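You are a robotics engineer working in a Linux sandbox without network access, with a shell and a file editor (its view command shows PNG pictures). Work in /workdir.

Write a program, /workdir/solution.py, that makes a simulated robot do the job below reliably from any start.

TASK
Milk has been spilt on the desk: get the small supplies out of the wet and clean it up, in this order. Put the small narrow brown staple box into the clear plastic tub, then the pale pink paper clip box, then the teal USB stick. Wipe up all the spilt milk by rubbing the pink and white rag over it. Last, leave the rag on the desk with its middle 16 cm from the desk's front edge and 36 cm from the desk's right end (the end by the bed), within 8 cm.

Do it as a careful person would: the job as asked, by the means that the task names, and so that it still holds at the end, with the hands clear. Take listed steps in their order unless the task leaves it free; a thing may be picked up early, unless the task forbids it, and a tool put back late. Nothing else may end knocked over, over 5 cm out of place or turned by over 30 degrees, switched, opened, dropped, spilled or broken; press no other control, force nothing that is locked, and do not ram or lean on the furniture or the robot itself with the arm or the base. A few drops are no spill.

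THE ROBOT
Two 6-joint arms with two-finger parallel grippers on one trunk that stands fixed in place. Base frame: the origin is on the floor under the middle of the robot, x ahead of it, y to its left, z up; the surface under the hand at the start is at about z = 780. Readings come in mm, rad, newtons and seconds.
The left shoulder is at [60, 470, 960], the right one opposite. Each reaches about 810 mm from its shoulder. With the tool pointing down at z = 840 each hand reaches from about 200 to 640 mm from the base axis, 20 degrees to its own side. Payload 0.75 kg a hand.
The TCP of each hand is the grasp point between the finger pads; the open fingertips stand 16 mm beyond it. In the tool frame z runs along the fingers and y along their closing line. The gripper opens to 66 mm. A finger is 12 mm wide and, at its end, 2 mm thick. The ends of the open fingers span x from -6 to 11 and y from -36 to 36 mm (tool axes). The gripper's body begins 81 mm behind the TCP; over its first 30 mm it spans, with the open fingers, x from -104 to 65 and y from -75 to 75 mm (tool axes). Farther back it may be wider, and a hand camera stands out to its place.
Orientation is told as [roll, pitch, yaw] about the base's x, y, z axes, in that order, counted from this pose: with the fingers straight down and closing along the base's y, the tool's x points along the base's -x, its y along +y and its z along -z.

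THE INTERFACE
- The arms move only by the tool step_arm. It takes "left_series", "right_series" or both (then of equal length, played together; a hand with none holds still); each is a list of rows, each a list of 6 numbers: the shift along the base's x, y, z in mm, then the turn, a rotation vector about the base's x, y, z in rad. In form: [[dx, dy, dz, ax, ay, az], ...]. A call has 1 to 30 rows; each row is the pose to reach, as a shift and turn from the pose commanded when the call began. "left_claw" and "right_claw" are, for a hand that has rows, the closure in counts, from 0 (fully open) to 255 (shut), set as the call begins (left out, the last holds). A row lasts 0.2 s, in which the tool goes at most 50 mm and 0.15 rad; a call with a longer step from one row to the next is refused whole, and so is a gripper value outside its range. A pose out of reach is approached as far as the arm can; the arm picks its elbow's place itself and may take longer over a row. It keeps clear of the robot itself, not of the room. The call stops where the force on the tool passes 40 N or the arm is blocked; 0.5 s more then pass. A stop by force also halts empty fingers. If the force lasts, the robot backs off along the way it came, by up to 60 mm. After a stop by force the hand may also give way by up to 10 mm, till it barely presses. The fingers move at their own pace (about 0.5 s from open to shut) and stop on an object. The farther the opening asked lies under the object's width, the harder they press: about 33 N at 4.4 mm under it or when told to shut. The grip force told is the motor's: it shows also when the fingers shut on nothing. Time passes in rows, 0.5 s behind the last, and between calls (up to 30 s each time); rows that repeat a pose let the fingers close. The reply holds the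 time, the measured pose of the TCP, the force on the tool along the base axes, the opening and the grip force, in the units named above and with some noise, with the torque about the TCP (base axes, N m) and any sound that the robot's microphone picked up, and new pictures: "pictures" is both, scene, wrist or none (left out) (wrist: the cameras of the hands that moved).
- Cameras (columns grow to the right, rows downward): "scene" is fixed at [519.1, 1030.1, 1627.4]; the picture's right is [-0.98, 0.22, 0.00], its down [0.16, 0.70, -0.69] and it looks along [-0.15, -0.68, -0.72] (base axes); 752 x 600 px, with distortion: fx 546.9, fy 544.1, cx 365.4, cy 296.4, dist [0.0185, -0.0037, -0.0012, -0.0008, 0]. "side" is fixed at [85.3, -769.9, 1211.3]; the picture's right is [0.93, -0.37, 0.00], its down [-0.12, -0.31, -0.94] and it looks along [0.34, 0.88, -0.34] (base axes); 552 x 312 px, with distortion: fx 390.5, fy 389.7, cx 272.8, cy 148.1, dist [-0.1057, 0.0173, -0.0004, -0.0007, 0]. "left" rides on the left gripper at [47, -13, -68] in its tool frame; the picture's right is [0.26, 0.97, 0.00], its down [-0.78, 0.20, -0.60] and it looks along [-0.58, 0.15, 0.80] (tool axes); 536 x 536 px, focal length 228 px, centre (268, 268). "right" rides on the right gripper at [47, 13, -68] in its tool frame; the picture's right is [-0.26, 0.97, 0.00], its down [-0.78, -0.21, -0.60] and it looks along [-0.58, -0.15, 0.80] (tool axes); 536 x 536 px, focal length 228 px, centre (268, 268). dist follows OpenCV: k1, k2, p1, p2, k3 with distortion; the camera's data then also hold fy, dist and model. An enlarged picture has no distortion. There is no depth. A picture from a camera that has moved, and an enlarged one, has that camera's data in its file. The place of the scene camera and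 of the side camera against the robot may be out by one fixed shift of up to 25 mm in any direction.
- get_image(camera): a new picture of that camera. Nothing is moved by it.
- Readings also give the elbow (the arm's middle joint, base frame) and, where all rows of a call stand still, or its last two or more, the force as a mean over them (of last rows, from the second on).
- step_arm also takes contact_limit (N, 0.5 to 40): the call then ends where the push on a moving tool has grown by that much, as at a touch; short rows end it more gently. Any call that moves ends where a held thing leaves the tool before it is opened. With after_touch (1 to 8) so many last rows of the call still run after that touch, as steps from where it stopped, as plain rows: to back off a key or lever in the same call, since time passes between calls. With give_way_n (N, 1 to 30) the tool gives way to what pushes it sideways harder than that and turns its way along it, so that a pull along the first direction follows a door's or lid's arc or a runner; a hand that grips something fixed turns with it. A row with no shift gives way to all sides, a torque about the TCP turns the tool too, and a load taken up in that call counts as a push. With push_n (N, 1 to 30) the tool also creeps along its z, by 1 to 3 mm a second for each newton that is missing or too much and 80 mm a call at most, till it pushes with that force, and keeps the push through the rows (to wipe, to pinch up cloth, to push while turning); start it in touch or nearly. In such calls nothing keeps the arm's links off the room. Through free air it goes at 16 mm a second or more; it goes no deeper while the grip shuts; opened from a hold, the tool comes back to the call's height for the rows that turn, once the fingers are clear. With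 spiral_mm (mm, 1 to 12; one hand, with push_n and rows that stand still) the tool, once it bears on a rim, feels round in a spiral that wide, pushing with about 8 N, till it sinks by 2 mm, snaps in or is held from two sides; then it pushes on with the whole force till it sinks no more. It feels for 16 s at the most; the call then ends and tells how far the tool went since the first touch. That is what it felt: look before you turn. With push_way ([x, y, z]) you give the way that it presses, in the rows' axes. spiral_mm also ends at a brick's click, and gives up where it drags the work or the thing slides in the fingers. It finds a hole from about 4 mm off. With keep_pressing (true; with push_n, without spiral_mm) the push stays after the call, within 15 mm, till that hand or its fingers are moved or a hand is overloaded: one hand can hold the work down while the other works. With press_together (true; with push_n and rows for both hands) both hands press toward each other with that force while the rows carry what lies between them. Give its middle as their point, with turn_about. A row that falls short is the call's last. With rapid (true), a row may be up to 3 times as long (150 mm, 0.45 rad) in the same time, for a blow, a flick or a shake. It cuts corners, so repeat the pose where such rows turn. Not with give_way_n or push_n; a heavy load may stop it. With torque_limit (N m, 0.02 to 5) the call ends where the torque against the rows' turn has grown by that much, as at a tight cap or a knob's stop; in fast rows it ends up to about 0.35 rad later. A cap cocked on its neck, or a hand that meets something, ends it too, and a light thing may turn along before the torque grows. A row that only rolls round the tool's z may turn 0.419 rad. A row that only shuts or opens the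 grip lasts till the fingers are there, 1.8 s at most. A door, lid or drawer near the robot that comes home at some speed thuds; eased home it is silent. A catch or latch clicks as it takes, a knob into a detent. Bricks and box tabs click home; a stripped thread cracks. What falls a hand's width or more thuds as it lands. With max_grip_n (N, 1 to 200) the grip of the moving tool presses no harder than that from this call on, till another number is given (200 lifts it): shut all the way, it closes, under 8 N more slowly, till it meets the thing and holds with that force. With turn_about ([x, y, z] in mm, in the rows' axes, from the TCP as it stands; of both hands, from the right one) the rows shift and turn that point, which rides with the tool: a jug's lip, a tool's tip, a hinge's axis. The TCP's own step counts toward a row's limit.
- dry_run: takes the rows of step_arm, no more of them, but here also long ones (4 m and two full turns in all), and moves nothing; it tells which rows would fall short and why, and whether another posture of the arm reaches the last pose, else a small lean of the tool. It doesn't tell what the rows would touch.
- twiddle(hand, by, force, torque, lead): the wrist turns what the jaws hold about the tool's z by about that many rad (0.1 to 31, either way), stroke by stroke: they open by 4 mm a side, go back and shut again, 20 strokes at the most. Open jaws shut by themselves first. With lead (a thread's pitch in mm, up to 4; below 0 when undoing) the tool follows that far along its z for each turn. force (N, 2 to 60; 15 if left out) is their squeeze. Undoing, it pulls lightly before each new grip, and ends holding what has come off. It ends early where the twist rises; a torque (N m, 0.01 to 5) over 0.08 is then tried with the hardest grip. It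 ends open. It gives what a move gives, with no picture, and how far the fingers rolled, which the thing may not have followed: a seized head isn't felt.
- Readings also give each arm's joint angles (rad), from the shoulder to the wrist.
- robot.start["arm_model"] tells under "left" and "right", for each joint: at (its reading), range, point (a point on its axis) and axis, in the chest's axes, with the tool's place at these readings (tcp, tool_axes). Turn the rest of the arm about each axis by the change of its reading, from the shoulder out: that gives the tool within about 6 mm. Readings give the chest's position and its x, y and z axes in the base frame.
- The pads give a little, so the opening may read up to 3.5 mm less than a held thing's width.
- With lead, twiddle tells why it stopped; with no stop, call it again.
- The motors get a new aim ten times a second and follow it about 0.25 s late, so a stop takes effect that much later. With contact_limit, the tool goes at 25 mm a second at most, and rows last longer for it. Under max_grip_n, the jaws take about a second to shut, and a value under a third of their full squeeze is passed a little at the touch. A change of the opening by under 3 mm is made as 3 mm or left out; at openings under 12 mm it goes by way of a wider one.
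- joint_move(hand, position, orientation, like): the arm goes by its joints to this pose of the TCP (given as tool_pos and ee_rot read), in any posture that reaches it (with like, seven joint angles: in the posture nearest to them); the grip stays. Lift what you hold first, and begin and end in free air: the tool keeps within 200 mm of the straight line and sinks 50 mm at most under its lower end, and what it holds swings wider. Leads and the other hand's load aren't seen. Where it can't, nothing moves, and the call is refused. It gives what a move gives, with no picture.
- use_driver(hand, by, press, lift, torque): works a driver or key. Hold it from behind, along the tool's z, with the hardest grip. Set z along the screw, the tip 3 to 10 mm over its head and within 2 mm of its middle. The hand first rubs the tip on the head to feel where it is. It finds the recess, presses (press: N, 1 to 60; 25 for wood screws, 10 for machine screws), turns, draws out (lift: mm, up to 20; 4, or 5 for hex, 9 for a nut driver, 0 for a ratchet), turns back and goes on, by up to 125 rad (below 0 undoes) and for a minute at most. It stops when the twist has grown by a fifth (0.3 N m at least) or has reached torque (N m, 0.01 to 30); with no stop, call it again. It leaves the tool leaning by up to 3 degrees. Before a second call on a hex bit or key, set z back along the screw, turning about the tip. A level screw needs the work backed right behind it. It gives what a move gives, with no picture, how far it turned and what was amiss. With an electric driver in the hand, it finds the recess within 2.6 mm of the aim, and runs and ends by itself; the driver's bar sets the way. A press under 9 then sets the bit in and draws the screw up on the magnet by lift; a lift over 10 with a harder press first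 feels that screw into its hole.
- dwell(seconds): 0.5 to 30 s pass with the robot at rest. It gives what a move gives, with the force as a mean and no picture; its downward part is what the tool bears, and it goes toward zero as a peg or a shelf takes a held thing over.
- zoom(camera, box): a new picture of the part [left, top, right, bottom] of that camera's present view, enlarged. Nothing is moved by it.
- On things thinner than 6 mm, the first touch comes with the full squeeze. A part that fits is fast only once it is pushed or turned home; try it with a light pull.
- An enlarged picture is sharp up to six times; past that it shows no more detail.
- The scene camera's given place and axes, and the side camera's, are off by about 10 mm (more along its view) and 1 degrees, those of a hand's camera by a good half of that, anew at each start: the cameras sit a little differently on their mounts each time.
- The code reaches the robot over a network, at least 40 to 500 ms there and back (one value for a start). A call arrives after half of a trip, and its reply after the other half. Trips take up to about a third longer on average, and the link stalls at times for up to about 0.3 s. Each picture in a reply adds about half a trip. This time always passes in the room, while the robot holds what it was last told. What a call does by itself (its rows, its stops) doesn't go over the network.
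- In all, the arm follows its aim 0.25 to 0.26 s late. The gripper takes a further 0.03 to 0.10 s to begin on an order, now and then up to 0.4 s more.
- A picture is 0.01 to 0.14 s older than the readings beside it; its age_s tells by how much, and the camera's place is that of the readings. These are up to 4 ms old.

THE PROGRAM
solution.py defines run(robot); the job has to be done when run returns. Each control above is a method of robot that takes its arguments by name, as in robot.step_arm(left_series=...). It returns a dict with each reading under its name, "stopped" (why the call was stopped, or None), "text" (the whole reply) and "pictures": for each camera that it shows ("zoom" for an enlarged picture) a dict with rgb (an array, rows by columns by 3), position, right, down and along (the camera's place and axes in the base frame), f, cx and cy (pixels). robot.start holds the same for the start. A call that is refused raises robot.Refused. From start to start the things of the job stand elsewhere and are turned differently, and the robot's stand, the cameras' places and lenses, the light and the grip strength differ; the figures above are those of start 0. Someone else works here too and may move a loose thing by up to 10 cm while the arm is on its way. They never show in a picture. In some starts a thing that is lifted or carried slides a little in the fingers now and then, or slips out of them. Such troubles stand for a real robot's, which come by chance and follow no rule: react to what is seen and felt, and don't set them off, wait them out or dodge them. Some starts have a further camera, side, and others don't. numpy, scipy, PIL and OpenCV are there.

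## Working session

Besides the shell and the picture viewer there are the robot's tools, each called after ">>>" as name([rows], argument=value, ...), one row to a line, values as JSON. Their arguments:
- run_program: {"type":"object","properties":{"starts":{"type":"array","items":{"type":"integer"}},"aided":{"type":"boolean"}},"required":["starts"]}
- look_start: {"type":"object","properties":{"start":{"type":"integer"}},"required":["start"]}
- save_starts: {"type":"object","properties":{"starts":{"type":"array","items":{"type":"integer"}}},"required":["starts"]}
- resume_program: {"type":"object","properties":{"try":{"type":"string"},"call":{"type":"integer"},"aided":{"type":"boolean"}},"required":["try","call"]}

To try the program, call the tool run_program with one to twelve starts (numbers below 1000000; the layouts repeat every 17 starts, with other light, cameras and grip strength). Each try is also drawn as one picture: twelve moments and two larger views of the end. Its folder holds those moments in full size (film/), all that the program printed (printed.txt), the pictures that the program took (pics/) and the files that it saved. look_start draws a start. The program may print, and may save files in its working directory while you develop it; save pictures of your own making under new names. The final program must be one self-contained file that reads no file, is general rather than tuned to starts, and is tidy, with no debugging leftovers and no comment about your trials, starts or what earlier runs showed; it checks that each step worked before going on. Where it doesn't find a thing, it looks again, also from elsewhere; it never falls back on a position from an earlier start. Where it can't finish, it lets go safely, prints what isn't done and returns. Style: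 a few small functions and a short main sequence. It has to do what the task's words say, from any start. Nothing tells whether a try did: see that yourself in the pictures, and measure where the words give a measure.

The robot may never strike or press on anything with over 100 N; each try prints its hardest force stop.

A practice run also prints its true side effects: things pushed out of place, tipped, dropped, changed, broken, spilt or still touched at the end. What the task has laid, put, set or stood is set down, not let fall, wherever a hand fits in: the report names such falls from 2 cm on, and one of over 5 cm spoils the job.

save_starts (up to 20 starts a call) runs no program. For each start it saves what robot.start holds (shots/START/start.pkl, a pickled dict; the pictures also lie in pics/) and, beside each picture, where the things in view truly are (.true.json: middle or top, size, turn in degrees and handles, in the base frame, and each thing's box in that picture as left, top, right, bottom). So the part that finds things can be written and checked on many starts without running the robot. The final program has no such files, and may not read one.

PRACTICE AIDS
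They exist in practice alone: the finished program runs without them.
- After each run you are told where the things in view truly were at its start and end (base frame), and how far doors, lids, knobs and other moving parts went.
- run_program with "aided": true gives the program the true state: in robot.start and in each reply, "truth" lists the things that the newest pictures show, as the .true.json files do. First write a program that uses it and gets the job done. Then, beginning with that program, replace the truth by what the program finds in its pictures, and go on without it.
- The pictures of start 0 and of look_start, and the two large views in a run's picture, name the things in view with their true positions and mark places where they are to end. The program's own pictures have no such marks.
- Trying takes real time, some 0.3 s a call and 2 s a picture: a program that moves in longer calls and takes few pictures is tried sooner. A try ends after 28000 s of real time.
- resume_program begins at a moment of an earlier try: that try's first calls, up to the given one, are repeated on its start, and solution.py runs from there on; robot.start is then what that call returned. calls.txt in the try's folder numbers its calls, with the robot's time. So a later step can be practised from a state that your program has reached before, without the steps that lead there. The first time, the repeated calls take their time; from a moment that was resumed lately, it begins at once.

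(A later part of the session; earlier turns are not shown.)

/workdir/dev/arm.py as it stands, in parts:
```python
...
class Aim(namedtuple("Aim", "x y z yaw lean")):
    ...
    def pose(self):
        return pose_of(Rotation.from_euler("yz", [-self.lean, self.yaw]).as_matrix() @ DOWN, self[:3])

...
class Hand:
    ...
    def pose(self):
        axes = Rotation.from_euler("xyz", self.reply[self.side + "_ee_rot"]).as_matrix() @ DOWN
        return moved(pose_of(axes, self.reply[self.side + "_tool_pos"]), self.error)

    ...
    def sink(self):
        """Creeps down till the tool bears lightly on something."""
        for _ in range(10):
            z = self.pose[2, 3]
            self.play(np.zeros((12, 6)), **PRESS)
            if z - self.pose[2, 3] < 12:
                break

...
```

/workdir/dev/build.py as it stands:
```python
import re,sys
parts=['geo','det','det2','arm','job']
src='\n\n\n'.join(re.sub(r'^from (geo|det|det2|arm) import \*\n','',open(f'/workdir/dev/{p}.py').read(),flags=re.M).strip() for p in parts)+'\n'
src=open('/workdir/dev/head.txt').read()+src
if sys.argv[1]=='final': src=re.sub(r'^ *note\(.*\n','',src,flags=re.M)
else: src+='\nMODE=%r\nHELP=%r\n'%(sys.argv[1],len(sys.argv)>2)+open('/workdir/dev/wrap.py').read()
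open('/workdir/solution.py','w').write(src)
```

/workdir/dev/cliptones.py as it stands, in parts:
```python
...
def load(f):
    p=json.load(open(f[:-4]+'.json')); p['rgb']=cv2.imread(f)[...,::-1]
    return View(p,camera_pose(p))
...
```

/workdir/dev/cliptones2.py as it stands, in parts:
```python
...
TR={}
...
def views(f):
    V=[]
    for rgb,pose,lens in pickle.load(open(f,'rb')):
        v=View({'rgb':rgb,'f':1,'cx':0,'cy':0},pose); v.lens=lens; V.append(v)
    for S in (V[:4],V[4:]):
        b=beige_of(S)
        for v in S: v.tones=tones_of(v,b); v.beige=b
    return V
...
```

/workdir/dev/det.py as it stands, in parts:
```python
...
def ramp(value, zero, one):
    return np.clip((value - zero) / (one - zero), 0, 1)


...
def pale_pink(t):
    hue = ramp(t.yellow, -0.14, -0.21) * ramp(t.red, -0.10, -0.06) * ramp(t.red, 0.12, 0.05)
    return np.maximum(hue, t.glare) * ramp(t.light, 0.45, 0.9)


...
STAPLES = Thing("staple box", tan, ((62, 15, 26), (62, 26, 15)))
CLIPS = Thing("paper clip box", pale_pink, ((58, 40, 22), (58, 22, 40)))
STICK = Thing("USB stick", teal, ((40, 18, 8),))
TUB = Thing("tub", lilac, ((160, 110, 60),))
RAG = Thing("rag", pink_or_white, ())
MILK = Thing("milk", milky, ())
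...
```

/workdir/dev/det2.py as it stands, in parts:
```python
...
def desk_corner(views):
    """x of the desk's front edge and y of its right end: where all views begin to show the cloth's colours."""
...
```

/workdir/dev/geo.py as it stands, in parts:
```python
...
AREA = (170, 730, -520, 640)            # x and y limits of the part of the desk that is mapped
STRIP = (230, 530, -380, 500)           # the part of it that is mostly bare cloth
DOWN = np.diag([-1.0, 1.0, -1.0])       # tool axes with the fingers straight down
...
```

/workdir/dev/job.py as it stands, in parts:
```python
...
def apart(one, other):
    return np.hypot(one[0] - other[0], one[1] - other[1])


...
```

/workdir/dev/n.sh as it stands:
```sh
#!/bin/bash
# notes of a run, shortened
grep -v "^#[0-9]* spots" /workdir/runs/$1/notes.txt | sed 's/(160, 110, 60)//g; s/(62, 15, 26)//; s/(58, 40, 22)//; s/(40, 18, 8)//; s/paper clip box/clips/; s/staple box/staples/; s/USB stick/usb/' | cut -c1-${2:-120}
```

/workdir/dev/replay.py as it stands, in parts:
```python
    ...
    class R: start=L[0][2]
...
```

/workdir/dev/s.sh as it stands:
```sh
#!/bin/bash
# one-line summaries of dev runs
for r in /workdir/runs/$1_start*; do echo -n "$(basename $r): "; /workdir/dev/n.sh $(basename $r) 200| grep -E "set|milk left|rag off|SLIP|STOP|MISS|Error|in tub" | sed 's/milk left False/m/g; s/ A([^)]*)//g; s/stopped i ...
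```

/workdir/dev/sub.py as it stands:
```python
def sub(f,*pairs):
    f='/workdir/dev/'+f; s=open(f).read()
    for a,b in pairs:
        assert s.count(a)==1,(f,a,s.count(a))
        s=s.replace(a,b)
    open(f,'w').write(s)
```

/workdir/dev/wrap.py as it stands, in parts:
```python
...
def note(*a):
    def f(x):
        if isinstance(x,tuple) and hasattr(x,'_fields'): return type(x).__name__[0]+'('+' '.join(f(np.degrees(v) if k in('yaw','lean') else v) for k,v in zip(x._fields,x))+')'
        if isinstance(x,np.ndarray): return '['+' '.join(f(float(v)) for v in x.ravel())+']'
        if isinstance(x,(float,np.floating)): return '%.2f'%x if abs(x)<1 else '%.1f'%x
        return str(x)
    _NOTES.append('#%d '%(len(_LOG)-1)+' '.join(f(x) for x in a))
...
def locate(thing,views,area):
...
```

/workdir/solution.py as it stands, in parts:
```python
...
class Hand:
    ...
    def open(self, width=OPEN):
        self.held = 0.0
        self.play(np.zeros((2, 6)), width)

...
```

```bash
cd /workdir/dev && cat > evsurv.py <<'E'
from cliptones2 import *
from multiprocessing import Pool
N={STAPLES:'staple box',CLIPS:'paper clip box',STICK:'usb stick',TUB:'clear tub',RAG:'pink rag'}
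def one(f):
    s=int(f.split('start')[1][:-4]); T=TR[s%17]; V=views(f); off=np.array(T['pink rag']['centre'][:2])-(569,-267)
    c=desk_corner(V); r={'corner':(1,apart(c,off+(220,-380)))}
    for th,n in N.items():
        p=np.int32(T[n]['centre'][:2]); h=130 if th in(TUB,RAG) else 70
        sp=locate(th,V,(p[0]-h,p[0]+h,p[1]-h,p[1]+h)); r[n]=(sp.score,apart(sp.place,p))
        if th in (CLIPS,STAPLES,TUB):
            v=V[0] if th is not TUB else V[3]
            sp=locate(th,[v],(p[0]-h,p[0]+h,p[1]-h,p[1]+h)); r[n+' 1 left view']=(sp.score,apart(sp.place,p))
    sp=locate(CLIPS,V,(c[0]-10,c[0]+450,c[1],640)); r['clips whole']=(sp.score,apart(sp.place,T['paper clip box']['centre']))
    m=locate(MILK,V,(c[0]-10,c[0]+450,c[1],640)); r['milk']=(m.score,apart(m.place,off+(425,-130)))
    return s,r
if __name__=='__main__':
    cv2.setNumThreads(1)
    with Pool(2) as p: R=dict(p.map(one,sorted(glob.glob('/tmp/surv_*'))))
    for k in next(iter(R.values())):
        a=np.array([r[k] for r in R.values()]); print('%-28s score min %.2f 2nd %.2f med %.2f | off med %.0f max %.0f'%(k,*np.sort(a[:,0])[:2],np.median(a[:,0]),np.median(a[:,1]),a[:,1].max()))
E
python3 evsurv.py; echo; python3 - <<'E'
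from sub import sub
sub('/workdir/dev/geo.py',("STRIP = (230, 530, -380, 500)           # the part of it that is mostly bare cloth","STRIP = (230, 530, -380, 120)           # the part of it whose beige is the measure for all colours"))
sub('/workdir/dev/det.py',("ramp(t.yellow, -0.14, -0.21) * ramp(t.red, -0.10, -0.06) * ramp(t.red, 0.12, 0.05)","ramp(t.yellow, -0.14, -0.21) * ramp(t.red - 0.6 * t.yellow, 0.05, 0.09) * ramp(t.red, 0.12, 0.05)"))
sub('/workdir/dev/arm.py',('''        """Creeps down till the tool bears lightly on something."""
        for _ in range(10):''','''        """Creeps down till the tool bears lightly on something. The first stroke may only take up slack."""
        for stroke in range(10):'''),("            if z - self.pose[2, 3] < 12:","            if stroke and z - self.pose[2, 3] < 12:"))
E
python3 evsurv.py
```

```text
corner                       score min 1.00 2nd 1.00 med 1.00 | off med 7 max 17
staple box                   score min 0.33 2nd 0.44 med 0.69 | off med 4 max 8
staple box 1 left view       score min 0.00 2nd 0.00 med 0.00 | off med 81 max 99
paper clip box               score min 0.40 2nd 0.43 med 0.68 | off med 4 max 10
paper clip box 1 left view   score min 0.24 2nd 0.34 med 0.77 | off med 4 max 9
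usb stick                    score min 0.78 2nd 0.79 med 0.81 | off med 7 max 13
clear tub                    score min 0.48 2nd 0.57 med 0.72 | off med 5 max 10
clear tub 1 left view        score min 0.39 2nd 0.39 med 0.77 | off med 6 max 20
pink rag                     score min 1.00 2nd 1.00 med 1.00 | off med 9 max 14
clips whole                  score min 0.40 2nd 0.42 med 0.68 | off med 5 max 10
milk                         score min 1.00 2nd 1.00 med 1.00 | off med 34 max 40

corner                       score min 1.00 2nd 1.00 med 1.00 | off med 7 max 17
staple box                   score min 0.33 2nd 0.44 med 0.69 | off med 4 max 8
staple box 1 left view       score min 0.00 2nd 0.00 med 0.00 | off med 81 max 99
paper clip box               score min 0.40 2nd 0.43 med 0.68 | off med 4 max 10
paper clip box 1 left view   score min 0.24 2nd 0.34 med 0.77 | off med 4 max 9
usb stick                    score min 0.78 2nd 0.79 med 0.81 | off med 7 max 13
clear tub                    score min 0.48 2nd 0.57 med 0.72 | off med 5 max 10
clear tub 1 left view        score min 0.39 2nd 0.39 med 0.77 | off med 6 max 20
pink rag                     score min 1.00 2nd 1.00 med 1.00 | off med 9 max 14
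clips whole                  score min 0.40 2nd 0.42 med 0.68 | off med 5 max 10
milk                         score min 1.00 2nd 1.00 med 1.00 | off med 34 max 40Traceback (most recent call last):
  File "<stdin>", line 2, in <module>
  File "/workdir/dev/sub.py", line 2, in sub
    f='/workdir/dev/'+f; s=open(f).read()
                           ~~~~^^^
FileNotFoundError: [Errno 2] No such file or directory: '/workdir/dev//workdir/dev/geo.py'
```

```bash
cd /workdir/dev && python3 - <<'E' && python3 evsurv.py
from sub import sub
sub('geo.py',("STRIP = (230, 530, -380, 500)           # the part of it that is mostly bare cloth","STRIP = (230, 530, -380, 120)           # the part of it whose beige is the measure for all colours"))
sub('det.py',("ramp(t.yellow, -0.14, -0.21) * ramp(t.red, -0.10, -0.06) * ramp(t.red, 0.12, 0.05)","ramp(t.yellow, -0.14, -0.21) * ramp(t.red - 0.6 * t.yellow, 0.05, 0.09) * ramp(t.red, 0.12, 0.05)"))
sub('arm.py',('''        """Creeps down till the tool bears lightly on something."""
        for _ in range(10):''','''        """Creeps down till the tool bears lightly on something. The first stroke may only take up slack."""
        for stroke in range(10):'''),("            if z - self.pose[2, 3] < 12:","            if stroke and z - self.pose[2, 3] < 12:"))
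E
```

```text
corner                       score min 1.00 2nd 1.00 med 1.00 | off med 7 max 17
staple box                   score min 0.33 2nd 0.44 med 0.69 | off med 4 max 8
staple box 1 left view       score min 0.00 2nd 0.00 med 0.02 | off med 68 max 99
paper clip box               score min 0.48 2nd 0.61 med 0.71 | off med 4 max 9
paper clip box 1 left view   score min 0.53 2nd 0.65 med 0.83 | off med 4 max 9
usb stick                    score min 0.78 2nd 0.78 med 0.81 | off med 7 max 13
clear tub                    score min 0.48 2nd 0.57 med 0.71 | off med 5 max 10
clear tub 1 left view        score min 0.37 2nd 0.37 med 0.76 | off med 6 max 24
pink rag                     score min 1.00 2nd 1.00 med 1.00 | off med 9 max 14
clips whole                  score min 0.48 2nd 0.61 med 0.70 | off med 5 max 9
milk                         score min 1.00 2nd 1.00 med 1.00 | off med 34 max 40
```

```bash
cd /workdir && python3 dev/build.py all && cp dev/final_v1.py /tmp/keep_final_v1.py
```

```text
(no output)
```

>>> run_program(starts=[618034,777121], aided=true)

```text
start 618034: the program ran to its end; ended at 388 s after 214 calls; force stops 0; side effects: none; picture: runs/025_start618034/film.png
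truly, at the start (base frame, mm): staple box middle [456.0, -22.0, 793.0], turned 74.0 degrees; clear tub middle [306.0, 330.0, 810.0], turned -102.0 degrees; paper clip box middle [255.0, 164.0, 791.0], turned -10.0 degrees; usb stick middle [275.0, -1.0, 784.0], turned -90.0 degrees; pink rag middle [569.0, -267.0, 788.0], its own corners [[487.0, -201.0, 781.0], [535.0, -323.0, 781.0], [646.0, -342.0, 785.0], [647.0, -190.0, 781.0]], 46% lying open; front desk strip top [355.0, 285.0, 780.0], turned -90.0 degrees; near power lead middle [586.0, 303.0, 786.0]; crumpled plastic bag middle [596.0, 288.0, 784.0], its own corners [[509.0, 391.0, 787.0], [519.0, 202.0, 780.0], [680.0, 184.0, 781.0], [678.0, 383.0, 780.0]], 80% lying open; near lead plug middle [609.0, 283.0, 800.0], turned 35.0 degrees; video lead middle [657.0, 104.0, 784.0]
truly, at the end (base frame, mm): staple box middle [332.0, 321.0, 797.0], turned 76.0 degrees; clear tub middle [296.0, 332.0, 810.0], turned -103.0 degrees; paper clip box middle [288.0, 331.0, 795.0], turned -14.0 degrees; usb stick middle [249.0, 333.0, 788.0], turned -135.0 degrees; pink rag middle [394.0, -34.0, 796.0], its own corners [[388.0, -26.0, 781.0], [343.0, -79.0, 782.0], [415.0, -48.0, 781.0], [399.0, 18.0, 781.0]], 20% lying open; front desk strip top [355.0, 285.0, 780.0], turned -90.0 degrees; near power lead middle [586.0, 303.0, 786.0]; lower blue folder cover middle [674.0, -13.0, 796.0], turned to -0.0 degrees (shut 0.0, open 178.0); lower blue folder middle [673.0, -13.0, 794.0], turned -86.0 degrees; crumpled plastic bag middle [596.0, 288.0, 784.0], its own corners [[509.0, 391.0, 787.0], [519.0, 202.0, 780.0], [680.0, 184.0, 781.0], [678.0, 383.0, 780.0]], 80% lying open; upper blue folder cover middle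 [689.0, -6.0, 801.0], turned to -0.0 degrees (shut 0.0, open 178.0); upper blue folder middle [688.0, -6.0, 799.0], turned -86.0 degrees; near lead plug middle [609.0, 283.0, 800.0], turned 35.0 degrees; bottom paper sheet middle [688.0, 63.0, 805.0], its own corners [[576.0, 153.0, 794.0], [589.0, -42.0, 795.0], [800.0, -28.0, 816.0], [786.0, 168.0, 815.0]], 100% lying open; top paper sheet middle [689.0, 64.0, 806.0], its own corners [[574.0, 151.0, 794.0], [594.0, -44.0, 796.0], [804.0, -22.0, 817.0], [783.0, 173.0, 815.0]], 100% lying open; middle paper sheet middle [690.0, 65.0, 806.0], its own corners [[572.0, 148.0, 794.0], [598.0, -46.0, 797.0], [808.0, -17.0, 817.0], [781.0, 177.0, 815.0]], 100% lying open
truly, parts that move: socket one switch turns from -11 (shut) to 11 (open) degrees: -11 at the start, -11 to -11 on the way, -11 at the end; lower blue folder cover turns from 0 (shut) to 178 (open) degrees: -0 at the start, -0 to -0 on the way, -0 at the end; upper blue folder cover turns from 0 (shut) to 178 (open) degrees: -0 at the start, -0 to -0 on the way, -0 at the end; yellow folder cover turns from 0 (shut) to 178 (open) degrees: -0 at the start, -0 to -0 on the way, -0 at the end; right ctrl key slides from 0 (shut) to 3 (open) mm: -0 at the start, -0 to -0 on the way, -0 at the end; left key slides from 0 (shut) to 3 (open) mm: -0 at the start, -0 to -0 on the way, -0 at the end; number pad dot key slides from 0 (shut) to 3 (open) mm: -0 at the start, -0 to -0 on the way, -0 at the end; number pad zero key slides from 0 (shut) to 3 (open) mm: -0 at the start, -0 to -0 on the way, -0 at the end

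start 777121: the program ran to its end; ended at 320 s after 179 calls; force stops 0; side effects: none; picture: runs/025_start777121/film.png
truly, at the start (base frame, mm): staple box middle [412.0, -21.0, 793.0], turned 178.0 degrees; clear tub middle [365.0, 274.0, 810.0], turned -57.0 degrees; paper clip box middle [284.0, 57.0, 791.0], turned 12.0 degrees; usb stick middle [275.0, -51.0, 784.0], turned -90.0 degrees; pink rag middle [569.0, -317.0, 788.0], its own corners [[487.0, -251.0, 781.0], [535.0, -373.0, 781.0], [646.0, -392.0, 785.0], [647.0, -240.0, 781.0]], 46% lying open; front desk strip top [355.0, 235.0, 780.0], turned -90.0 degrees
truly, at the end (base frame, mm): staple box middle [330.0, 255.0, 797.0], turned 126.0 degrees; clear tub middle [366.0, 277.0, 810.0], turned -54.0 degrees; paper clip box middle [358.0, 277.0, 795.0], turned 35.0 degrees; usb stick middle [397.0, 301.0, 788.0], turned 179.0 degrees; pink rag middle [391.0, -67.0, 791.0], its own corners [[379.0, -73.0, 781.0], [411.0, -110.0, 781.0], [445.0, -60.0, 781.0], [383.0, -17.0, 781.0]], 26% lying open; front desk strip top [355.0, 235.0, 780.0], turned -90.0 degrees; lower blue folder cover middle [674.0, -63.0, 796.0], turned to -0.0 degrees (shut 0.0, open 178.0); lower blue folder middle [673.0, -63.0, 794.0], turned -86.0 degrees; upper blue folder cover middle [689.0, -56.0, 801.0], turned to -0.0 degrees (shut 0.0, open 178.0); upper blue folder middle [688.0, -56.0, 799.0], turned -86.0 degrees; bottom paper sheet middle [688.0, 13.0, 805.0], its own corners [[576.0, 103.0, 794.0], [589.0, -92.0, 795.0], [800.0, -78.0, 816.0], [786.0, 118.0, 815.0]], 100% lying open; top paper sheet middle [689.0, 14.0, 806.0], its own corners [[574.0, 101.0, 794.0], [594.0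, -94.0, 796.0], [804.0, -72.0, 817.0], [783.0, 123.0, 815.0]], 100% lying open; middle paper sheet middle [690.0, 15.0, 806.0], its own corners [[572.0, 98.0, 794.0], [598.0, -96.0, 797.0], [808.0, -67.0, 817.0], [781.0, 127.0, 815.0]], 100% lying open; video lead middle [657.0, 54.0, 784.0]; yellow folder cover middle [721.0, -53.0, 807.0], turned to -0.0 degrees (shut 0.0, open 178.0); yellow folder middle [720.0, -53.0, 805.0], turned -84.0 degrees
truly, parts that move: socket one switch turns from -11 (shut) to 11 (open) degrees: -11 at the start, -11 to -11 on the way, -11 at the end; lower blue folder cover turns from 0 (shut) to 178 (open) degrees: -0 at the start, -0 to -0 on the way, -0 at the end; upper blue folder cover turns from 0 (shut) to 178 (open) degrees: -0 at the start, -0 to -0 on the way, -0 at the end; yellow folder cover turns from 0 (shut) to 178 (open) degrees: -0 at the start, -0 to -0 on the way, -0 at the end; number pad zero key slides from 0 (shut) to 3 (open) mm: -0 at the start, -0 to -0 on the way, -0 at the end; number pad dot key slides from 0 (shut) to 3 (open) mm: -0 at the start, -0 to -0 on the way, -0 at the end; right key slides from 0 (shut) to 3 (open) mm: -0 at the start, -0 to -0 on the way, -0 at the end; down key slides from 0 (shut) to 3 (open) mm: -0 at the start, -0 to -0 on the way, -0 at the end
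```

```bash
cd /workdir && dev/s.sh 025; python3 - <<'E'
import pickle,numpy as np
for s in (618034,777121):
    L=pickle.load(open(f'/workdir/runs/025_start{s}/log.pkl','rb')); out=[];prev={}
    for i,(n,k,o) in enumerate(L):
        if n=='step_arm':
            h='left' if 'left_series' in k else 'right'; r=np.array(k[h+'_series'])
            if len(r)==12 and not r.any(): out.append('%s%d:%.0f/%.0fN'%('' if last==i-1 else '| ',i,prev[h]-o[h+'_tool_pos'][2],o[h+'_force'][2])); last=i
            else: last=-5
        for h in('left','right'):
            if h+'_tool_pos' in o: prev[h]=o[h+'_tool_pos'][2]
    print(s,' '.join(out))
E
python3 dev/build.py final && diff dev/final_v1.py solution.py; awk 'length>120' solution.py | wc -l; python3 -c "import solution"; rm -rf __pycache__
```

```text
025_start618034: #40 set 14.3 [408.6 60.3 804.4]; #72 set 14.3 [344.7 321.8 810.2]; #99 set 39.5 [297.5 332.7 816.7]; #129 set 17.4 [252.6 344.0 816.5]; #164 m 0; #184 m 5245; #204 m 0; #214 rag off [8.6 -12.0]; clips [7.1 2.5] usb [46.8 3.3] staples [-38.1 3.7] 
025_start777121: #39 set 14.2 [327.8 245.0 804.0]; #65 set 39.3 [361.5 270.6 809.2]; #96 set 17.3 [397.7 295.8 801.0]; #131 m 0; #150 m 5539; #169 m 0; #179 rag off [6.0 -2.5]; clips [-5.4 4.5] usb [40.5 6.4] staples [-42.8 3.3] 
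618034 | 37:25/6N 38:36/6N 39:1/10N | 68:23/6N 69:24/6N 70:16/10N 71:0/13N | 95:21/7N 96:22/6N 97:14/10N 98:0/10N | 115:4/10N 116:0/11N | 125:18/7N 126:16/8N 127:16/8N 128:11/9N | 143:20/11N 144:0/9N | 151:7/10N 152:0/11N | 169:16/11N 170:0/12N | 189:7/13N 190:0/12N | 208:13/11N 209:0/9N
777121 | 35:28/7N 36:26/6N 37:16/10N 38:0/10N | 62:26/6N 63:26/6N 64:10/8N | 81:6/9N 82:0/10N | 92:28/6N 93:28/6N 94:15/9N 95:0/13N | 110:20/9N 111:0/10N | 118:9/10N 119:0/10N | 135:13/12N 136:0/11N | 154:16/10N 155:0/12N | 173:13/10N 174:0/10N
18c18
< STRIP = (230, 530, -380, 500)           # the part of it that is mostly bare cloth
---
> STRIP = (230, 530, -380, 120)           # the part of it whose beige is the measure for all colours
269c269
<     hue = ramp(t.yellow, -0.14, -0.21) * ramp(t.red, -0.10, -0.06) * ramp(t.red, 0.12, 0.05)
---
>     hue = ramp(t.yellow, -0.14, -0.21) * ramp(t.red - 0.6 * t.yellow, 0.05, 0.09) * ramp(t.red, 0.12, 0.05)
547,548c547,548
<         """Creeps down till the tool bears lightly on something."""
<         for _ in range(10):
---
>         """Creeps down till the tool bears lightly on something. The first stroke may only take up slack."""
>         for stroke in range(10):
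551c551
<             if z - self.pose[2, 3] < 12:
---
>             if stroke and z - self.pose[2, 3] < 12:
0
```

```bash
cd /workdir/dev && python3 -c "
from sub import sub
sub('arm.py',('if stroke and z - self.pose[2, 3] < 12:','if stroke and z - self.pose[2, 3] < 5:'))" && cd .. && python3 dev/build.py final && cp solution.py dev/final_v2.py && grep -n -A7 "def sink" solution.py && md5sum solution.py && grep -c "note(" solution.py; python3 -c "print([(s,s%17) for s in (41004,52310,63625,74932,86240,97549)])"
```

```text
546:    def sink(self):
547-        """Creeps down till the tool bears lightly on something. The first stroke may only take up slack."""
548-        for stroke in range(10):
549-            z = self.pose[2, 3]
550-            self.play(np.zeros((12, 6)), **PRESS)
551-            if stroke and z - self.pose[2, 3] < 5:
552-                break
553-
e49ab279f94eef8bd254c5bbc494a880  solution.py
0
[(41004, 0), (52310, 1), (63625, 11), (74932, 13), (86240, 16), (97549, 3)]
```

>>> run_program(starts=[41004,52310,63625,74932,86240,97549])

```text
start 41004: the program ran to its end; ended at 328 s after 196 calls; force stops 0; side effects: none; picture: runs/026_start41004/film.png
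truly, at the start (base frame, mm): staple box middle [412.0, -21.0, 793.0], turned 178.0 degrees; clear tub middle [365.0, 274.0, 810.0], turned -57.0 degrees; paper clip box middle [284.0, 57.0, 791.0], turned 12.0 degrees; usb stick middle [275.0, -51.0, 784.0], turned -90.0 degrees; pink rag middle [569.0, -317.0, 788.0], its own corners [[487.0, -251.0, 781.0], [535.0, -373.0, 781.0], [646.0, -392.0, 785.0], [647.0, -240.0, 781.0]], 46% lying open; front desk strip top [355.0, 235.0, 780.0], turned -90.0 degrees; lower blue folder cover middle [674.0, -63.0, 796.0], turned to -0.0 degrees (shut 0.0, open 178.0); lower blue folder middle [673.0, -63.0, 794.0], turned -86.0 degrees; upper blue folder cover middle [689.0, -56.0, 801.0], turned to -0.0 degrees (shut 0.0, open 178.0); upper blue folder middle [688.0, -56.0, 799.0], turned -86.0 degrees; down key middle [735.0, -267.0, 796.0], slid to -0.0 (shut 0.0, open 3.0); keyboard cord middle [738.0, -180.0, 789.0]; yellow folder cover middle [721.0, -53.0, 807.0], turned to -0.0 degrees (shut 0.0, open 178.0); yellow folder middle [720.0, -53.0, 805.0], turned -84.0 degrees; bottom paper sheet middle [688.0, 13.0, 805.0], its own corners [[576.0, 103.0, 794.0], [589.0, -92.0, 795.0], [800.0, -78.0, 816.0], [786.0, 118.0, 815.0]], 100% lying open; right key middle [735.0, -286.0, 796.0], slid to -0.0 (shut 0.0, open 3.0)
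truly, at the end (base frame, mm): staple box middle [327.0, 259.0, 797.0], turned 125.0 degrees; clear tub middle [364.0, 276.0, 810.0], turned -56.0 degrees; paper clip box middle [356.0, 278.0, 795.0], turned 34.0 degrees; usb stick middle [401.0, 296.0, 788.0], turned 172.0 degrees; pink rag middle [390.0, -66.0, 793.0], its own corners [[378.0, -77.0, 781.0], [377.0, -109.0, 786.0], [441.0, -82.0, 781.0], [415.0, -30.0, 781.0]], 23% lying open; front desk strip top [355.0, 235.0, 780.0], turned -90.0 degrees; lower blue folder cover middle [674.0, -63.0, 796.0], turned to -0.0 degrees (shut 0.0, open 178.0); lower blue folder middle [673.0, -63.0, 794.0], turned -86.0 degrees; upper blue folder cover middle [689.0, -56.0, 801.0], turned to -0.0 degrees (shut 0.0, open 178.0); upper blue folder middle [688.0, -56.0, 799.0], turned -86.0 degrees; bottom paper sheet middle [688.0, 13.0, 805.0], its own corners [[576.0, 103.0, 794.0], [589.0, -92.0, 795.0], [800.0, -78.0, 816.0], [786.0, 118.0, 815.0]], 100% lying open; top paper sheet middle [689.0, 14.0, 806.0], its own corners [[574.0, 101.0, 794.0], [594.0, -94.0, 796.0], [804.0, -72.0, 817.0], [783.0, 123.0, 815.0]], 100% lying open; middle paper sheet middle [690.0, 15.0, 806.0], its own corners [[572.0, 98.0, 794.0], [598.0, -96.0, 797.0], [808.0, -67.0, 817.0], [781.0, 127.0, 815.0]], 100% lying open; video lead middle [657.0, 54.0, 784.0]; yellow folder cover middle [721.0, -53.0, 807.0], turned to -0.0 degrees (shut 0.0, open 178.0); yellow folder middle [720.0, -53.0, 805.0], turned -84.0 degrees
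truly, parts that move: lower blue folder cover turns from 0 (shut) to 178 (open) degrees: -0 at the start, -0 to -0 on the way, -0 at the end; upper blue folder cover turns from 0 (shut) to 178 (open) degrees: -0 at the start, -0 to -0 on the way, -0 at the end; down key slides from 0 (shut) to 3 (open) mm: -0 at the start, -0 to -0 on the way, -0 at the end; yellow folder cover turns from 0 (shut) to 178 (open) degrees: -0 at the start, -0 to -0 on the way, -0 at the end; right key slides from 0 (shut) to 3 (open) mm: -0 at the start, -0 to -0 on the way, -0 at the end; socket one switch turns from -11 (shut) to 11 (open) degrees: -11 at the start, -11 to -11 on the way, -11 at the end; number pad zero key slides from 0 (shut) to 3 (open) mm: -0 at the start, -0 to -0 on the way, -0 at the end; number pad dot key slides from 0 (shut) to 3 (open) mm: -0 at the start, -0 to -0 on the way, -0 at the end

start 52310: the program ran to its end; ended at 373 s after 227 calls; force stops 0; side effects: none; picture: runs/026_start52310/film.png
truly, at the start (base frame, mm): staple box middle [452.0, -63.0, 793.0], turned 159.0 degrees; clear tub middle [351.0, 370.0, 810.0], turned -6.0 degrees; paper clip box middle [380.0, 120.0, 791.0], turned -41.0 degrees; usb stick middle [275.0, -1.0, 784.0], turned -90.0 degrees; pink rag middle [569.0, -267.0, 788.0], its own corners [[487.0, -201.0, 781.0], [535.0, -323.0, 781.0], [646.0, -342.0, 785.0], [647.0, -190.0, 781.0]], 46% lying open; front desk strip top [355.0, 285.0, 780.0], turned -90.0 degrees; near power lead middle [586.0, 303.0, 786.0]; crumpled plastic bag middle [596.0, 288.0, 784.0], its own corners [[509.0, 391.0, 787.0], [519.0, 202.0, 780.0], [680.0, 184.0, 781.0], [678.0, 383.0, 780.0]], 80% lying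 open; near lead plug middle [609.0, 283.0, 800.0], turned 35.0 degrees; video lead middle [657.0, 104.0, 784.0]; bottom paper sheet middle [688.0, 63.0, 805.0], its own corners [[576.0, 153.0, 794.0], [589.0, -42.0, 795.0], [800.0, -28.0, 816.0], [786.0, 168.0, 815.0]], 100% lying open; top paper sheet middle [689.0, 64.0, 806.0], its own corners [[574.0, 151.0, 794.0], [594.0, -44.0, 796.0], [804.0, -22.0, 817.0], [783.0, 173.0, 815.0]], 100% lying open; middle paper sheet middle [690.0, 65.0, 806.0], its own corners [[572.0, 148.0, 794.0], [598.0, -46.0, 797.0], [808.0, -17.0, 817.0], [781.0, 177.0, 815.0]], 100% lying open; lower blue folder cover middle [674.0, -13.0, 796.0], turned to -0.0 degrees (shut 0.0, open 178.0); lower blue folder middle [673.0, -13.0, 794.0], turned -86.0 degrees; upper blue folder cover middle [689.0, -6.0, 801.0], turned to -0.0 degrees (shut 0.0, open 178.0)
truly, at the end (base frame, mm): staple box middle [344.0, 333.0, 797.0], turned -5.0 degrees; clear tub middle [351.0, 375.0, 810.0], turned -5.0 degrees; paper clip box middle [346.0, 372.0, 795.0], turned 82.0 degrees; usb stick middle [360.0, 416.0, 788.0], turned -133.0 degrees; pink rag middle [389.0, -29.0, 792.0], its own corners [[377.0, -5.0, 781.0], [372.0, -66.0, 781.0], [444.0, -49.0, 781.0], [383.0, 20.0, 782.0]], 25% lying open; front desk strip top [355.0, 285.0, 780.0], turned -90.0 degrees; near power lead middle [586.0, 303.0, 786.0]; lower blue folder cover middle [674.0, -13.0, 796.0], turned to -0.0 degrees (shut 0.0, open 178.0); lower blue folder middle [673.0, -13.0, 794.0], turned -86.0 degrees; crumpled plastic bag middle [596.0, 288.0, 784.0], its own corners [[509.0, 391.0, 787.0], [519.0, 202.0, 780.0], [680.0, 184.0, 781.0], [678.0, 383.0, 780.0]],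 80% lying open; upper blue folder cover middle [689.0, -6.0, 801.0], turned to -0.0 degrees (shut 0.0, open 178.0); upper blue folder middle [688.0, -6.0, 799.0], turned -86.0 degrees; near lead plug middle [609.0, 283.0, 800.0], turned 35.0 degrees; bottom paper sheet middle [688.0, 63.0, 805.0], its own corners [[576.0, 153.0, 794.0], [589.0, -42.0, 795.0], [800.0, -28.0, 816.0], [786.0, 168.0, 815.0]], 100% lying open; top paper sheet middle [689.0, 64.0, 806.0], its own corners [[574.0, 151.0, 794.0], [594.0, -44.0, 796.0], [804.0, -22.0, 817.0], [783.0, 173.0, 815.0]], 100% lying open; middle paper sheet middle [690.0, 65.0, 806.0], its own corners [[572.0, 148.0, 794.0], [598.0, -46.0, 797.0], [808.0, -17.0, 817.0], [781.0, 177.0, 815.0]], 100% lying open
truly, parts that move: lower blue folder cover turns from 0 (shut) to 178 (open) degrees: -0 at the start, -0 to -0 on the way, -0 at the end; upper blue folder cover turns from 0 (shut) to 178 (open) degrees: -0 at the start, -0 to -0 on the way, -0 at the end; socket one switch turns from -11 (shut) to 11 (open) degrees: -11 at the start, -11 to -11 on the way, -11 at the end; right ctrl key slides from 0 (shut) to 3 (open) mm: -0 at the start, -0 to -0 on the way, -0 at the end; yellow folder cover turns from 0 (shut) to 178 (open) degrees: -0 at the start, -0 to -0 on the way, -0 at the end; left key slides from 0 (shut) to 3 (open) mm: -0 at the start, -0 to -0 on the way, -0 at the end; down key slides from 0 (shut) to 3 (open) mm: -0 at the start, -0 to -0 on the way, -0 at the end; number pad dot key slides from 0 (shut) to 3 (open) mm: -0 at the start, -0 to -0 on the way, -0 at the end

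start 63625: the program ran to its end; ended at 407 s after 225 calls; force stops 0; side effects: none; picture: runs/026_start63625/film.png
truly, at the start (base frame, mm): staple box middle [466.0, 18.0, 793.0], turned -125.0 degrees; clear tub middle [443.0, 341.0, 810.0], turned -90.0 degrees; paper clip box middle [295.0, 108.0, 791.0], turned 114.0 degrees; usb stick middle [325.0, -1.0, 784.0], turned -90.0 degrees; pink rag middle [619.0, -267.0, 788.0], its own corners [[537.0, -201.0, 781.0], [585.0, -323.0, 781.0], [696.0, -342.0, 785.0], [697.0, -190.0, 781.0]], 46% lying open; front desk strip top [405.0, 285.0, 780.0], turned -90.0 degrees; near power lead middle [636.0, 303.0, 786.0]
truly, at the end (base frame, mm): staple box middle [391.0, 347.0, 797.0], turned -89.0 degrees; clear tub middle [438.0, 342.0, 810.0], turned -89.0 degrees; paper clip box middle [425.0, 339.0, 795.0], turned 1.0 degrees; usb stick middle [469.0, 335.0, 788.0], turned -180.0 degrees; pink rag middle [422.0, -23.0, 791.0], its own corners [[411.0, -30.0, 781.0], [409.0, -89.0, 782.0], [470.0, -42.0, 781.0], [429.0, 24.0, 781.0]], 28% lying open; front desk strip top [405.0, 285.0, 780.0], turned -90.0 degrees; lower blue folder cover middle [724.0, -13.0, 796.0], turned to -0.0 degrees (shut 0.0, open 178.0); lower blue folder middle [723.0, -13.0, 794.0], turned -86.0 degrees
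truly, parts that move: lower blue folder cover turns from 0 (shut) to 178 (open) degrees: -0 at the start, -0 to -0 on the way, -0 at the end; upper blue folder cover turns from 0 (shut) to 178 (open) degrees: -0 at the start, -0 to -0 on the way, -0 at the end; yellow folder cover turns from 0 (shut) to 178 (open) degrees: -0 at the start, -0 to -0 on the way, -0 at the end; right ctrl key slides from 0 (shut) to 3 (open) mm: -0 at the start, -0 to -0 on the way, -0 at the end; number pad dot key slides from 0 (shut) to 3 (open) mm: -0 at the start, -0 to -0 on the way, -0 at the end; number pad zero key slides from 0 (shut) to 3 (open) mm: -0 at the start, -0 to -0 on the way, -0 at the end; number pad enter key slides from 0 (shut) to 3 (open) mm: -0 at the start, -0 to -0 on the way, -0 at the end; right key slides from 0 (shut) to 3 (open) mm: -0 at the start, -0 to -0 on the way, -0 at the end

start 74932: the program ran to its end; ended at 369 s after 214 calls; force stops 0; side effects: none; picture: runs/026_start74932/film.png
truly, at the start (base frame, mm): staple box middle [442.0, -91.0, 793.0], turned 117.0 degrees; clear tub middle [376.0, 297.0, 810.0], turned -63.0 degrees; paper clip box middle [244.0, 47.0, 791.0], turned -140.0 degrees; usb stick middle [275.0, -51.0, 784.0], turned -90.0 degrees; pink rag middle [569.0, -317.0, 788.0], its own corners [[487.0, -251.0, 781.0], [535.0, -373.0, 781.0], [646.0, -392.0, 785.0], [647.0, -240.0, 781.0]], 46% lying open; front desk strip top [355.0, 235.0, 780.0], turned -90.0 degrees; lower blue folder cover middle [674.0, -62.0, 796.0], turned to -0.0 degrees (shut 0.0, open 178.0); lower blue folder middle [673.0, -63.0, 794.0], turned -86.0 degrees; upper blue folder cover middle [689.0, -55.0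, 801.0], turned to -0.0 degrees (shut 0.0, open 178.0); upper blue folder middle [688.0, -56.0, 799.0], turned -86.0 degrees
truly, at the end (base frame, mm): staple box middle [342.0, 281.0, 797.0], turned 117.0 degrees; clear tub middle [380.0, 299.0, 810.0], turned -63.0 degrees; paper clip box middle [372.0, 293.0, 795.0], turned -153.0 degrees; usb stick middle [416.0, 313.0, 788.0], turned -148.0 degrees; pink rag middle [398.0, -82.0, 794.0], its own corners [[372.0, -90.0, 781.0], [371.0, -130.0, 783.0], [415.0, -75.0, 781.0], [369.0, -29.0, 781.0]], 18% lying open; front desk strip top [355.0, 235.0, 780.0], turned -90.0 degrees; lower blue folder cover middle [674.0, -62.0, 796.0], turned to -0.0 degrees (shut 0.0, open 178.0); lower blue folder middle [673.0, -63.0, 794.0], turned -86.0 degrees; upper blue folder cover middle [689.0, -55.0, 801.0], turned to -0.0 degrees (shut 0.0, open 178.0); upper blue folder middle [688.0, -56.0, 799.0], turned -86.0 degrees; bottom paper sheet middle [688.0, 13.0, 805.0], its own corners [[576.0, 104.0, 794.0], [589.0, -92.0, 795.0], [800.0, -78.0, 816.0], [786.0, 118.0, 815.0]], 100% lying open; top paper sheet middle [689.0, 15.0, 806.0], its own corners [[574.0, 101.0, 794.0], [594.0, -94.0, 796.0], [804.0, -72.0, 817.0], [783.0, 123.0, 815.0]], 100% lying open; near power lead middle [586.0, 254.0, 786.0]; middle paper sheet middle [690.0, 15.0, 806.0], its own corners [[572.0, 98.0, 794.0], [598.0, -96.0, 797.0], [808.0, -67.0, 817.0], [781.0, 127.0, 815.0]], 100% lying open; video lead middle [657.0, 54.0, 784.0]; crumpled plastic bag middle [596.0, 238.0, 784.0], its own corners [[509.0, 341.0, 787.0], [519.0, 152.0, 780.0], [680.0, 134.0, 781.0], [678.0, 334.0, 780.0]], 80% lying open
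truly, parts that move: lower blue folder cover turns from 0 (shut) to 178 (open) degrees: -0 at the start, -0 to -0 on the way, -0 at the end; upper blue folder cover turns from 0 (shut) to 178 (open) degrees: -0 at the start, -0 to -0 on the way, -0 at the end; socket one switch turns from -11 (shut) to 11 (open) degrees: -11 at the start, -11 to -11 on the way, -11 at the end; yellow folder cover turns from 0 (shut) to 178 (open) degrees: -0 at the start, -0 to -0 on the way, -0 at the end; number pad zero key slides from 0 (shut) to 3 (open) mm: -0 at the start, -0 to -0 on the way, -0 at the end; number pad dot key slides from 0 (shut) to 3 (open) mm: -0 at the start, -0 to -0 on the way, -0 at the end; right key slides from 0 (shut) to 3 (open) mm: -0 at the start, -0 to -0 on the way, -0 at the end; down key slides from 0 (shut) to 3 (open) mm: -0 at the start, -0 to -0 on the way, -0 at the end

start 86240: the program ran to its end; ended at 373 s after 208 calls; force stops 0; side effects: none; picture: runs/026_start86240/film.png
truly, at the start (base frame, mm): staple box middle [456.0, -22.0, 793.0], turned 74.0 degrees; clear tub middle [306.0, 330.0, 810.0], turned -102.0 degrees; paper clip box middle [255.0, 164.0, 791.0], turned -10.0 degrees; usb stick middle [275.0, -1.0, 784.0], turned -90.0 degrees; pink rag middle [569.0, -267.0, 788.0], its own corners [[487.0, -201.0, 781.0], [535.0, -323.0, 781.0], [646.0, -342.0, 785.0], [647.0, -190.0, 781.0]], 46% lying open; front desk strip top [355.0, 285.0, 780.0], turned -90.0 degrees; near power lead middle [586.0, 303.0, 786.0]; crumpled plastic bag middle [596.0, 288.0, 784.0], its own corners [[509.0, 391.0, 787.0], [519.0, 202.0, 780.0], [680.0, 184.0, 781.0], [678.0, 383.0, 780.0]], 80%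 lying open; near lead plug middle [609.0, 283.0, 800.0], turned 35.0 degrees; video lead middle [657.0, 104.0, 784.0]; top paper sheet middle [689.0, 64.0, 806.0], its own corners [[574.0, 151.0, 794.0], [594.0, -44.0, 796.0], [804.0, -22.0, 817.0], [783.0, 173.0, 815.0]], 100% lying open; bottom paper sheet middle [688.0, 63.0, 805.0], its own corners [[576.0, 153.0, 794.0], [589.0, -42.0, 795.0], [800.0, -28.0, 816.0], [786.0, 168.0, 815.0]], 100% lying open; middle paper sheet middle [690.0, 65.0, 806.0], its own corners [[572.0, 148.0, 794.0], [598.0, -46.0, 797.0], [808.0, -17.0, 817.0], [781.0, 177.0, 815.0]], 100% lying open; near lead connector middle [654.0, 318.0, 789.0], turned -174.0 degrees; near video lead plug middle [687.0, 231.0, 788.0], turned 172.0 degrees; lower blue folder cover middle [674.0, -13.0, 796.0], turned to -0.0 degrees (shut 0.0, open 178.0)
truly, at the end (base frame, mm): staple box middle [330.0, 321.0, 797.0], turned 76.0 degrees; clear tub middle [295.0, 332.0, 810.0], turned -103.0 degrees; paper clip box middle [297.0, 329.0, 795.0], turned -13.0 degrees; usb stick middle [251.0, 332.0, 788.0], turned -98.0 degrees; pink rag middle [382.0, -27.0, 793.0], its own corners [[379.0, -7.0, 781.0], [360.0, -61.0, 785.0], [410.0, -44.0, 781.0], [403.0, 11.0, 781.0]], 24% lying open; front desk strip top [355.0, 285.0, 780.0], turned -90.0 degrees; near power lead middle [586.0, 303.0, 786.0]; lower blue folder cover middle [674.0, -13.0, 796.0], turned to -0.0 degrees (shut 0.0, open 178.0); lower blue folder middle [673.0, -13.0, 794.0], turned -86.0 degrees; crumpled plastic bag middle [596.0, 288.0, 784.0], its own corners [[509.0, 391.0, 787.0], [519.0, 202.0, 780.0], [680.0, 184.0, 781.0], [678.0, 383.0, 780.0]], 80% lying open;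 upper blue folder cover middle [689.0, -6.0, 801.0], turned to -0.0 degrees (shut 0.0, open 178.0); upper blue folder middle [688.0, -6.0, 799.0], turned -86.0 degrees; near lead plug middle [609.0, 283.0, 800.0], turned 35.0 degrees; bottom paper sheet middle [688.0, 63.0, 805.0], its own corners [[576.0, 153.0, 794.0], [589.0, -42.0, 795.0], [800.0, -28.0, 816.0], [786.0, 168.0, 815.0]], 100% lying open; top paper sheet middle [689.0, 64.0, 806.0], its own corners [[574.0, 151.0, 794.0], [594.0, -44.0, 796.0], [804.0, -22.0, 817.0], [783.0, 173.0, 815.0]], 100% lying open; middle paper sheet middle [690.0, 65.0, 806.0], its own corners [[572.0, 148.0, 794.0], [598.0, -46.0, 797.0], [808.0, -17.0, 817.0], [781.0, 177.0, 815.0]], 100% lying open
truly, parts that move: lower blue folder cover turns from 0 (shut) to 178 (open) degrees: -0 at the start, -0 to -0 on the way, -0 at the end; socket one switch turns from -11 (shut) to 11 (open) degrees: -11 at the start, -11 to -11 on the way, -11 at the end; upper blue folder cover turns from 0 (shut) to 178 (open) degrees: -0 at the start, -0 to -0 on the way, -0 at the end; yellow folder cover turns from 0 (shut) to 178 (open) degrees: -0 at the start, -0 to -0 on the way, -0 at the end; right ctrl key slides from 0 (shut) to 3 (open) mm: -0 at the start, -0 to -0 on the way, -0 at the end; left key slides from 0 (shut) to 3 (open) mm: -0 at the start, -0 to -0 on the way, -0 at the end; number pad dot key slides from 0 (shut) to 3 (open) mm: -0 at the start, -0 to -0 on the way, -0 at the end; number pad zero key slides from 0 (shut) to 3 (open) mm: -0 at the start, -0 to -0 on the way, -0 at the end

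start 97549: the program ran to its end; ended at 345 s after 184 calls; force stops 0; side effects: none; picture: runs/026_start97549/film.png
truly, at the start (base frame, mm): staple box middle [357.0, 2.0, 793.0], turned -171.0 degrees; clear tub middle [309.0, 257.0, 810.0], turned 89.0 degrees; paper clip box middle [323.0, 90.0, 791.0], turned 109.0 degrees; usb stick middle [275.0, -1.0, 784.0], turned -90.0 degrees; pink rag middle [569.0, -267.0, 788.0], its own corners [[487.0, -201.0, 781.0], [535.0, -323.0, 781.0], [646.0, -342.0, 785.0], [647.0, -190.0, 781.0]], 46% lying open; front desk strip top [355.0, 285.0, 780.0], turned -90.0 degrees
truly, at the end (base frame, mm): staple box middle [260.0, 265.0, 797.0], turned 91.0 degrees; clear tub middle [309.0, 259.0, 810.0], turned 89.0 degrees; paper clip box middle [300.0, 261.0, 795.0], turned 1.0 degrees; usb stick middle [344.0, 249.0, 788.0], turned 162.0 degrees; pink rag middle [385.0, -25.0, 791.0], its own corners [[356.0, 2.0, 781.0], [356.0, -73.0, 782.0], [450.0, -24.0, 783.0], [402.0, 34.0, 782.0]], 28% lying open; front desk strip top [355.0, 285.0, 780.0], turned -90.0 degrees; near power lead middle [586.0, 304.0, 786.0]; lower blue folder cover middle [674.0, -12.0, 796.0], turned to -0.0 degrees (shut 0.0, open 178.0); lower blue folder middle [673.0, -13.0, 794.0], turned -86.0 degrees; crumpled plastic bag middle [596.0, 288.0, 784.0], its own corners [[509.0, 391.0, 787.0], [519.0, 202.0, 780.0], [680.0, 184.0, 781.0], [678.0, 384.0, 780.0]], 80% lying open; upper blue folder cover middle [689.0, -5.0, 801.0], turned to -0.0 degrees (shut 0.0, open 178.0); upper blue folder middle [688.0, -6.0, 799.0], turned -86.0 degrees; near lead plug middle [609.0, 283.0, 800.0], turned 35.0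 degrees; bottom paper sheet middle [688.0, 63.0, 805.0], its own corners [[576.0, 154.0, 794.0], [589.0, -42.0, 795.0], [800.0, -28.0, 816.0], [786.0, 168.0, 815.0]], 100% lying open; top paper sheet middle [689.0, 65.0, 806.0], its own corners [[574.0, 151.0, 794.0], [594.0, -44.0, 796.0], [804.0, -22.0, 817.0], [783.0, 173.0, 815.0]], 100% lying open; middle paper sheet middle [690.0, 65.0, 806.0], its own corners [[572.0, 148.0, 794.0], [598.0, -46.0, 797.0], [808.0, -17.0, 817.0], [781.0, 177.0, 815.0]], 100% lying open
truly, parts that move: socket one switch turns from -11 (shut) to 11 (open) degrees: -11 at the start, -11 to -11 on the way, -11 at the end; lower blue folder cover turns from 0 (shut) to 178 (open) degrees: -0 at the start, -0 to -0 on the way, -0 at the end; upper blue folder cover turns from 0 (shut) to 178 (open) degrees: -0 at the start, -0 to -0 on the way, -0 at the end; right ctrl key slides from 0 (shut) to 3 (open) mm: -0 at the start, -0 to -0 on the way, -0 at the end; yellow folder cover turns from 0 (shut) to 178 (open) degrees: -0 at the start, -0 to -0 on the way, -0 at the end; left key slides from 0 (shut) to 3 (open) mm: -0 at the start, -0 to -0 on the way, -0 at the end; number pad dot key slides from 0 (shut) to 3 (open) mm: -0 at the start, -0 to -0 on the way, -0 at the end; number pad zero key slides from 0 (shut) to 3 (open) mm: -0 at the start, -0 to -0 on the way, -0 at the end
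```

```bash
cd /workdir && cat runs/026_start*/printed.txt; python3 dev/judge.py 026; cat > dev/tally2.py <<'E'
import numpy as np,glob,os,sys
def show(D,run):
  for s,(t0,t1,a,b,c,r0,r1) in D.items():
    y=np.radians(t1[2]); R=np.array([[np.cos(y),np.sin(y)],[-np.sin(y),np.cos(y)]])
    P=sorted(os.path.basename(f)[:-4] for f in glob.glob(f'/workdir/runs/{run}_start{s}/pics/*.png'))
    print(s,'tub moved %.0f'%np.hypot(t0[0]-t1[0],t0[1]-t1[1]),[tuple(int(v) for v in np.round(R@(np.array(p)-t1[:2]))) for p in (a,b,c)],'rag off %.0f'%np.linalg.norm(np.add(r0,(-189,247))-r1),''.join(p.split('_')[1][0].upper() for p in P if not p.startswith('000'))[8:])
if __name__=='__main__': show({41004:((365,274),(364,276,-56),(327,259),(356,278),(401,296),(569,-317),(390,-66)),
52310:((351,370),(351,375,-5),(344,333),(346,372),(360,416),(569,-267),(389,-29)),
63625:((443,341),(438,342,-89),(391,347),(425,339),(469,335),(619,-267),(422,-23)),
74932:((376,297),(380,299,-63),(342,281),(372,293),(416,313),(569,-317),(398,-82)),
86240:((306,330),(295,332,-103),(330,321),(297,329),(251,332),(569,-267),(382,-27)),
97549:((309,257),(309,259,89),(260,265),(300,261),(344,249),(569,-267),(385,-25))},'026')
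E
python3 dev/tally2.py; python3 -c "print([(s,s%17) for s in (140003,231457,342810,453221,564772,675012)])"
```

```text
026_start41004 film on dark cloth after each pass: 54% 0% 1%
026_start52310 film on dark cloth after each pass: 56% 1% 1%
026_start63625 film on dark cloth after each pass: 6% 0% 0%
026_start74932 film on dark cloth after each pass: 61% 2% 2%
026_start86240 film on dark cloth after each pass: 7% 0% 0%
026_start97549 film on dark cloth after each pass: 33% 3% 1%
41004 tub moved 2 [(-7, -40), (-6, -6), (4, 42)] rag off 11 LLLLLLLLLLLLLLLLLLLRRRLLLR
52310 tub moved 5 [(-3, -42), (-5, -3), (5, 42)] rag off 13 RRRLLLLLLLLLLLLLLLLLLLLRRRLLLR
63625 tub moved 5 [(-6, -47), (3, -13), (8, 31)] rag off 9 RRRLLLLLLLLLLLLLLLLRRRLLLR
74932 tub moved 4 [(-1, -42), (2, -10), (4, 38)] rag off 22 RRRLLLLLLLLLLLLLLLLLLRRRLLLR
86240 tub moved 11 [(3, 37), (2, 3), (10, -43)] rag off 7 RRRLLLLLLLLLLLLLLLLRRRLLLR
97549 tub moved 2 [(5, 49), (2, 9), (-9, -35)] rag off 7 LLLLLLLLLLLLLLLRRRLLLR
[(140003, 8), (231457, 2), (342810, 5), (453221, 1), (564772, 15), (675012, 10)]
```

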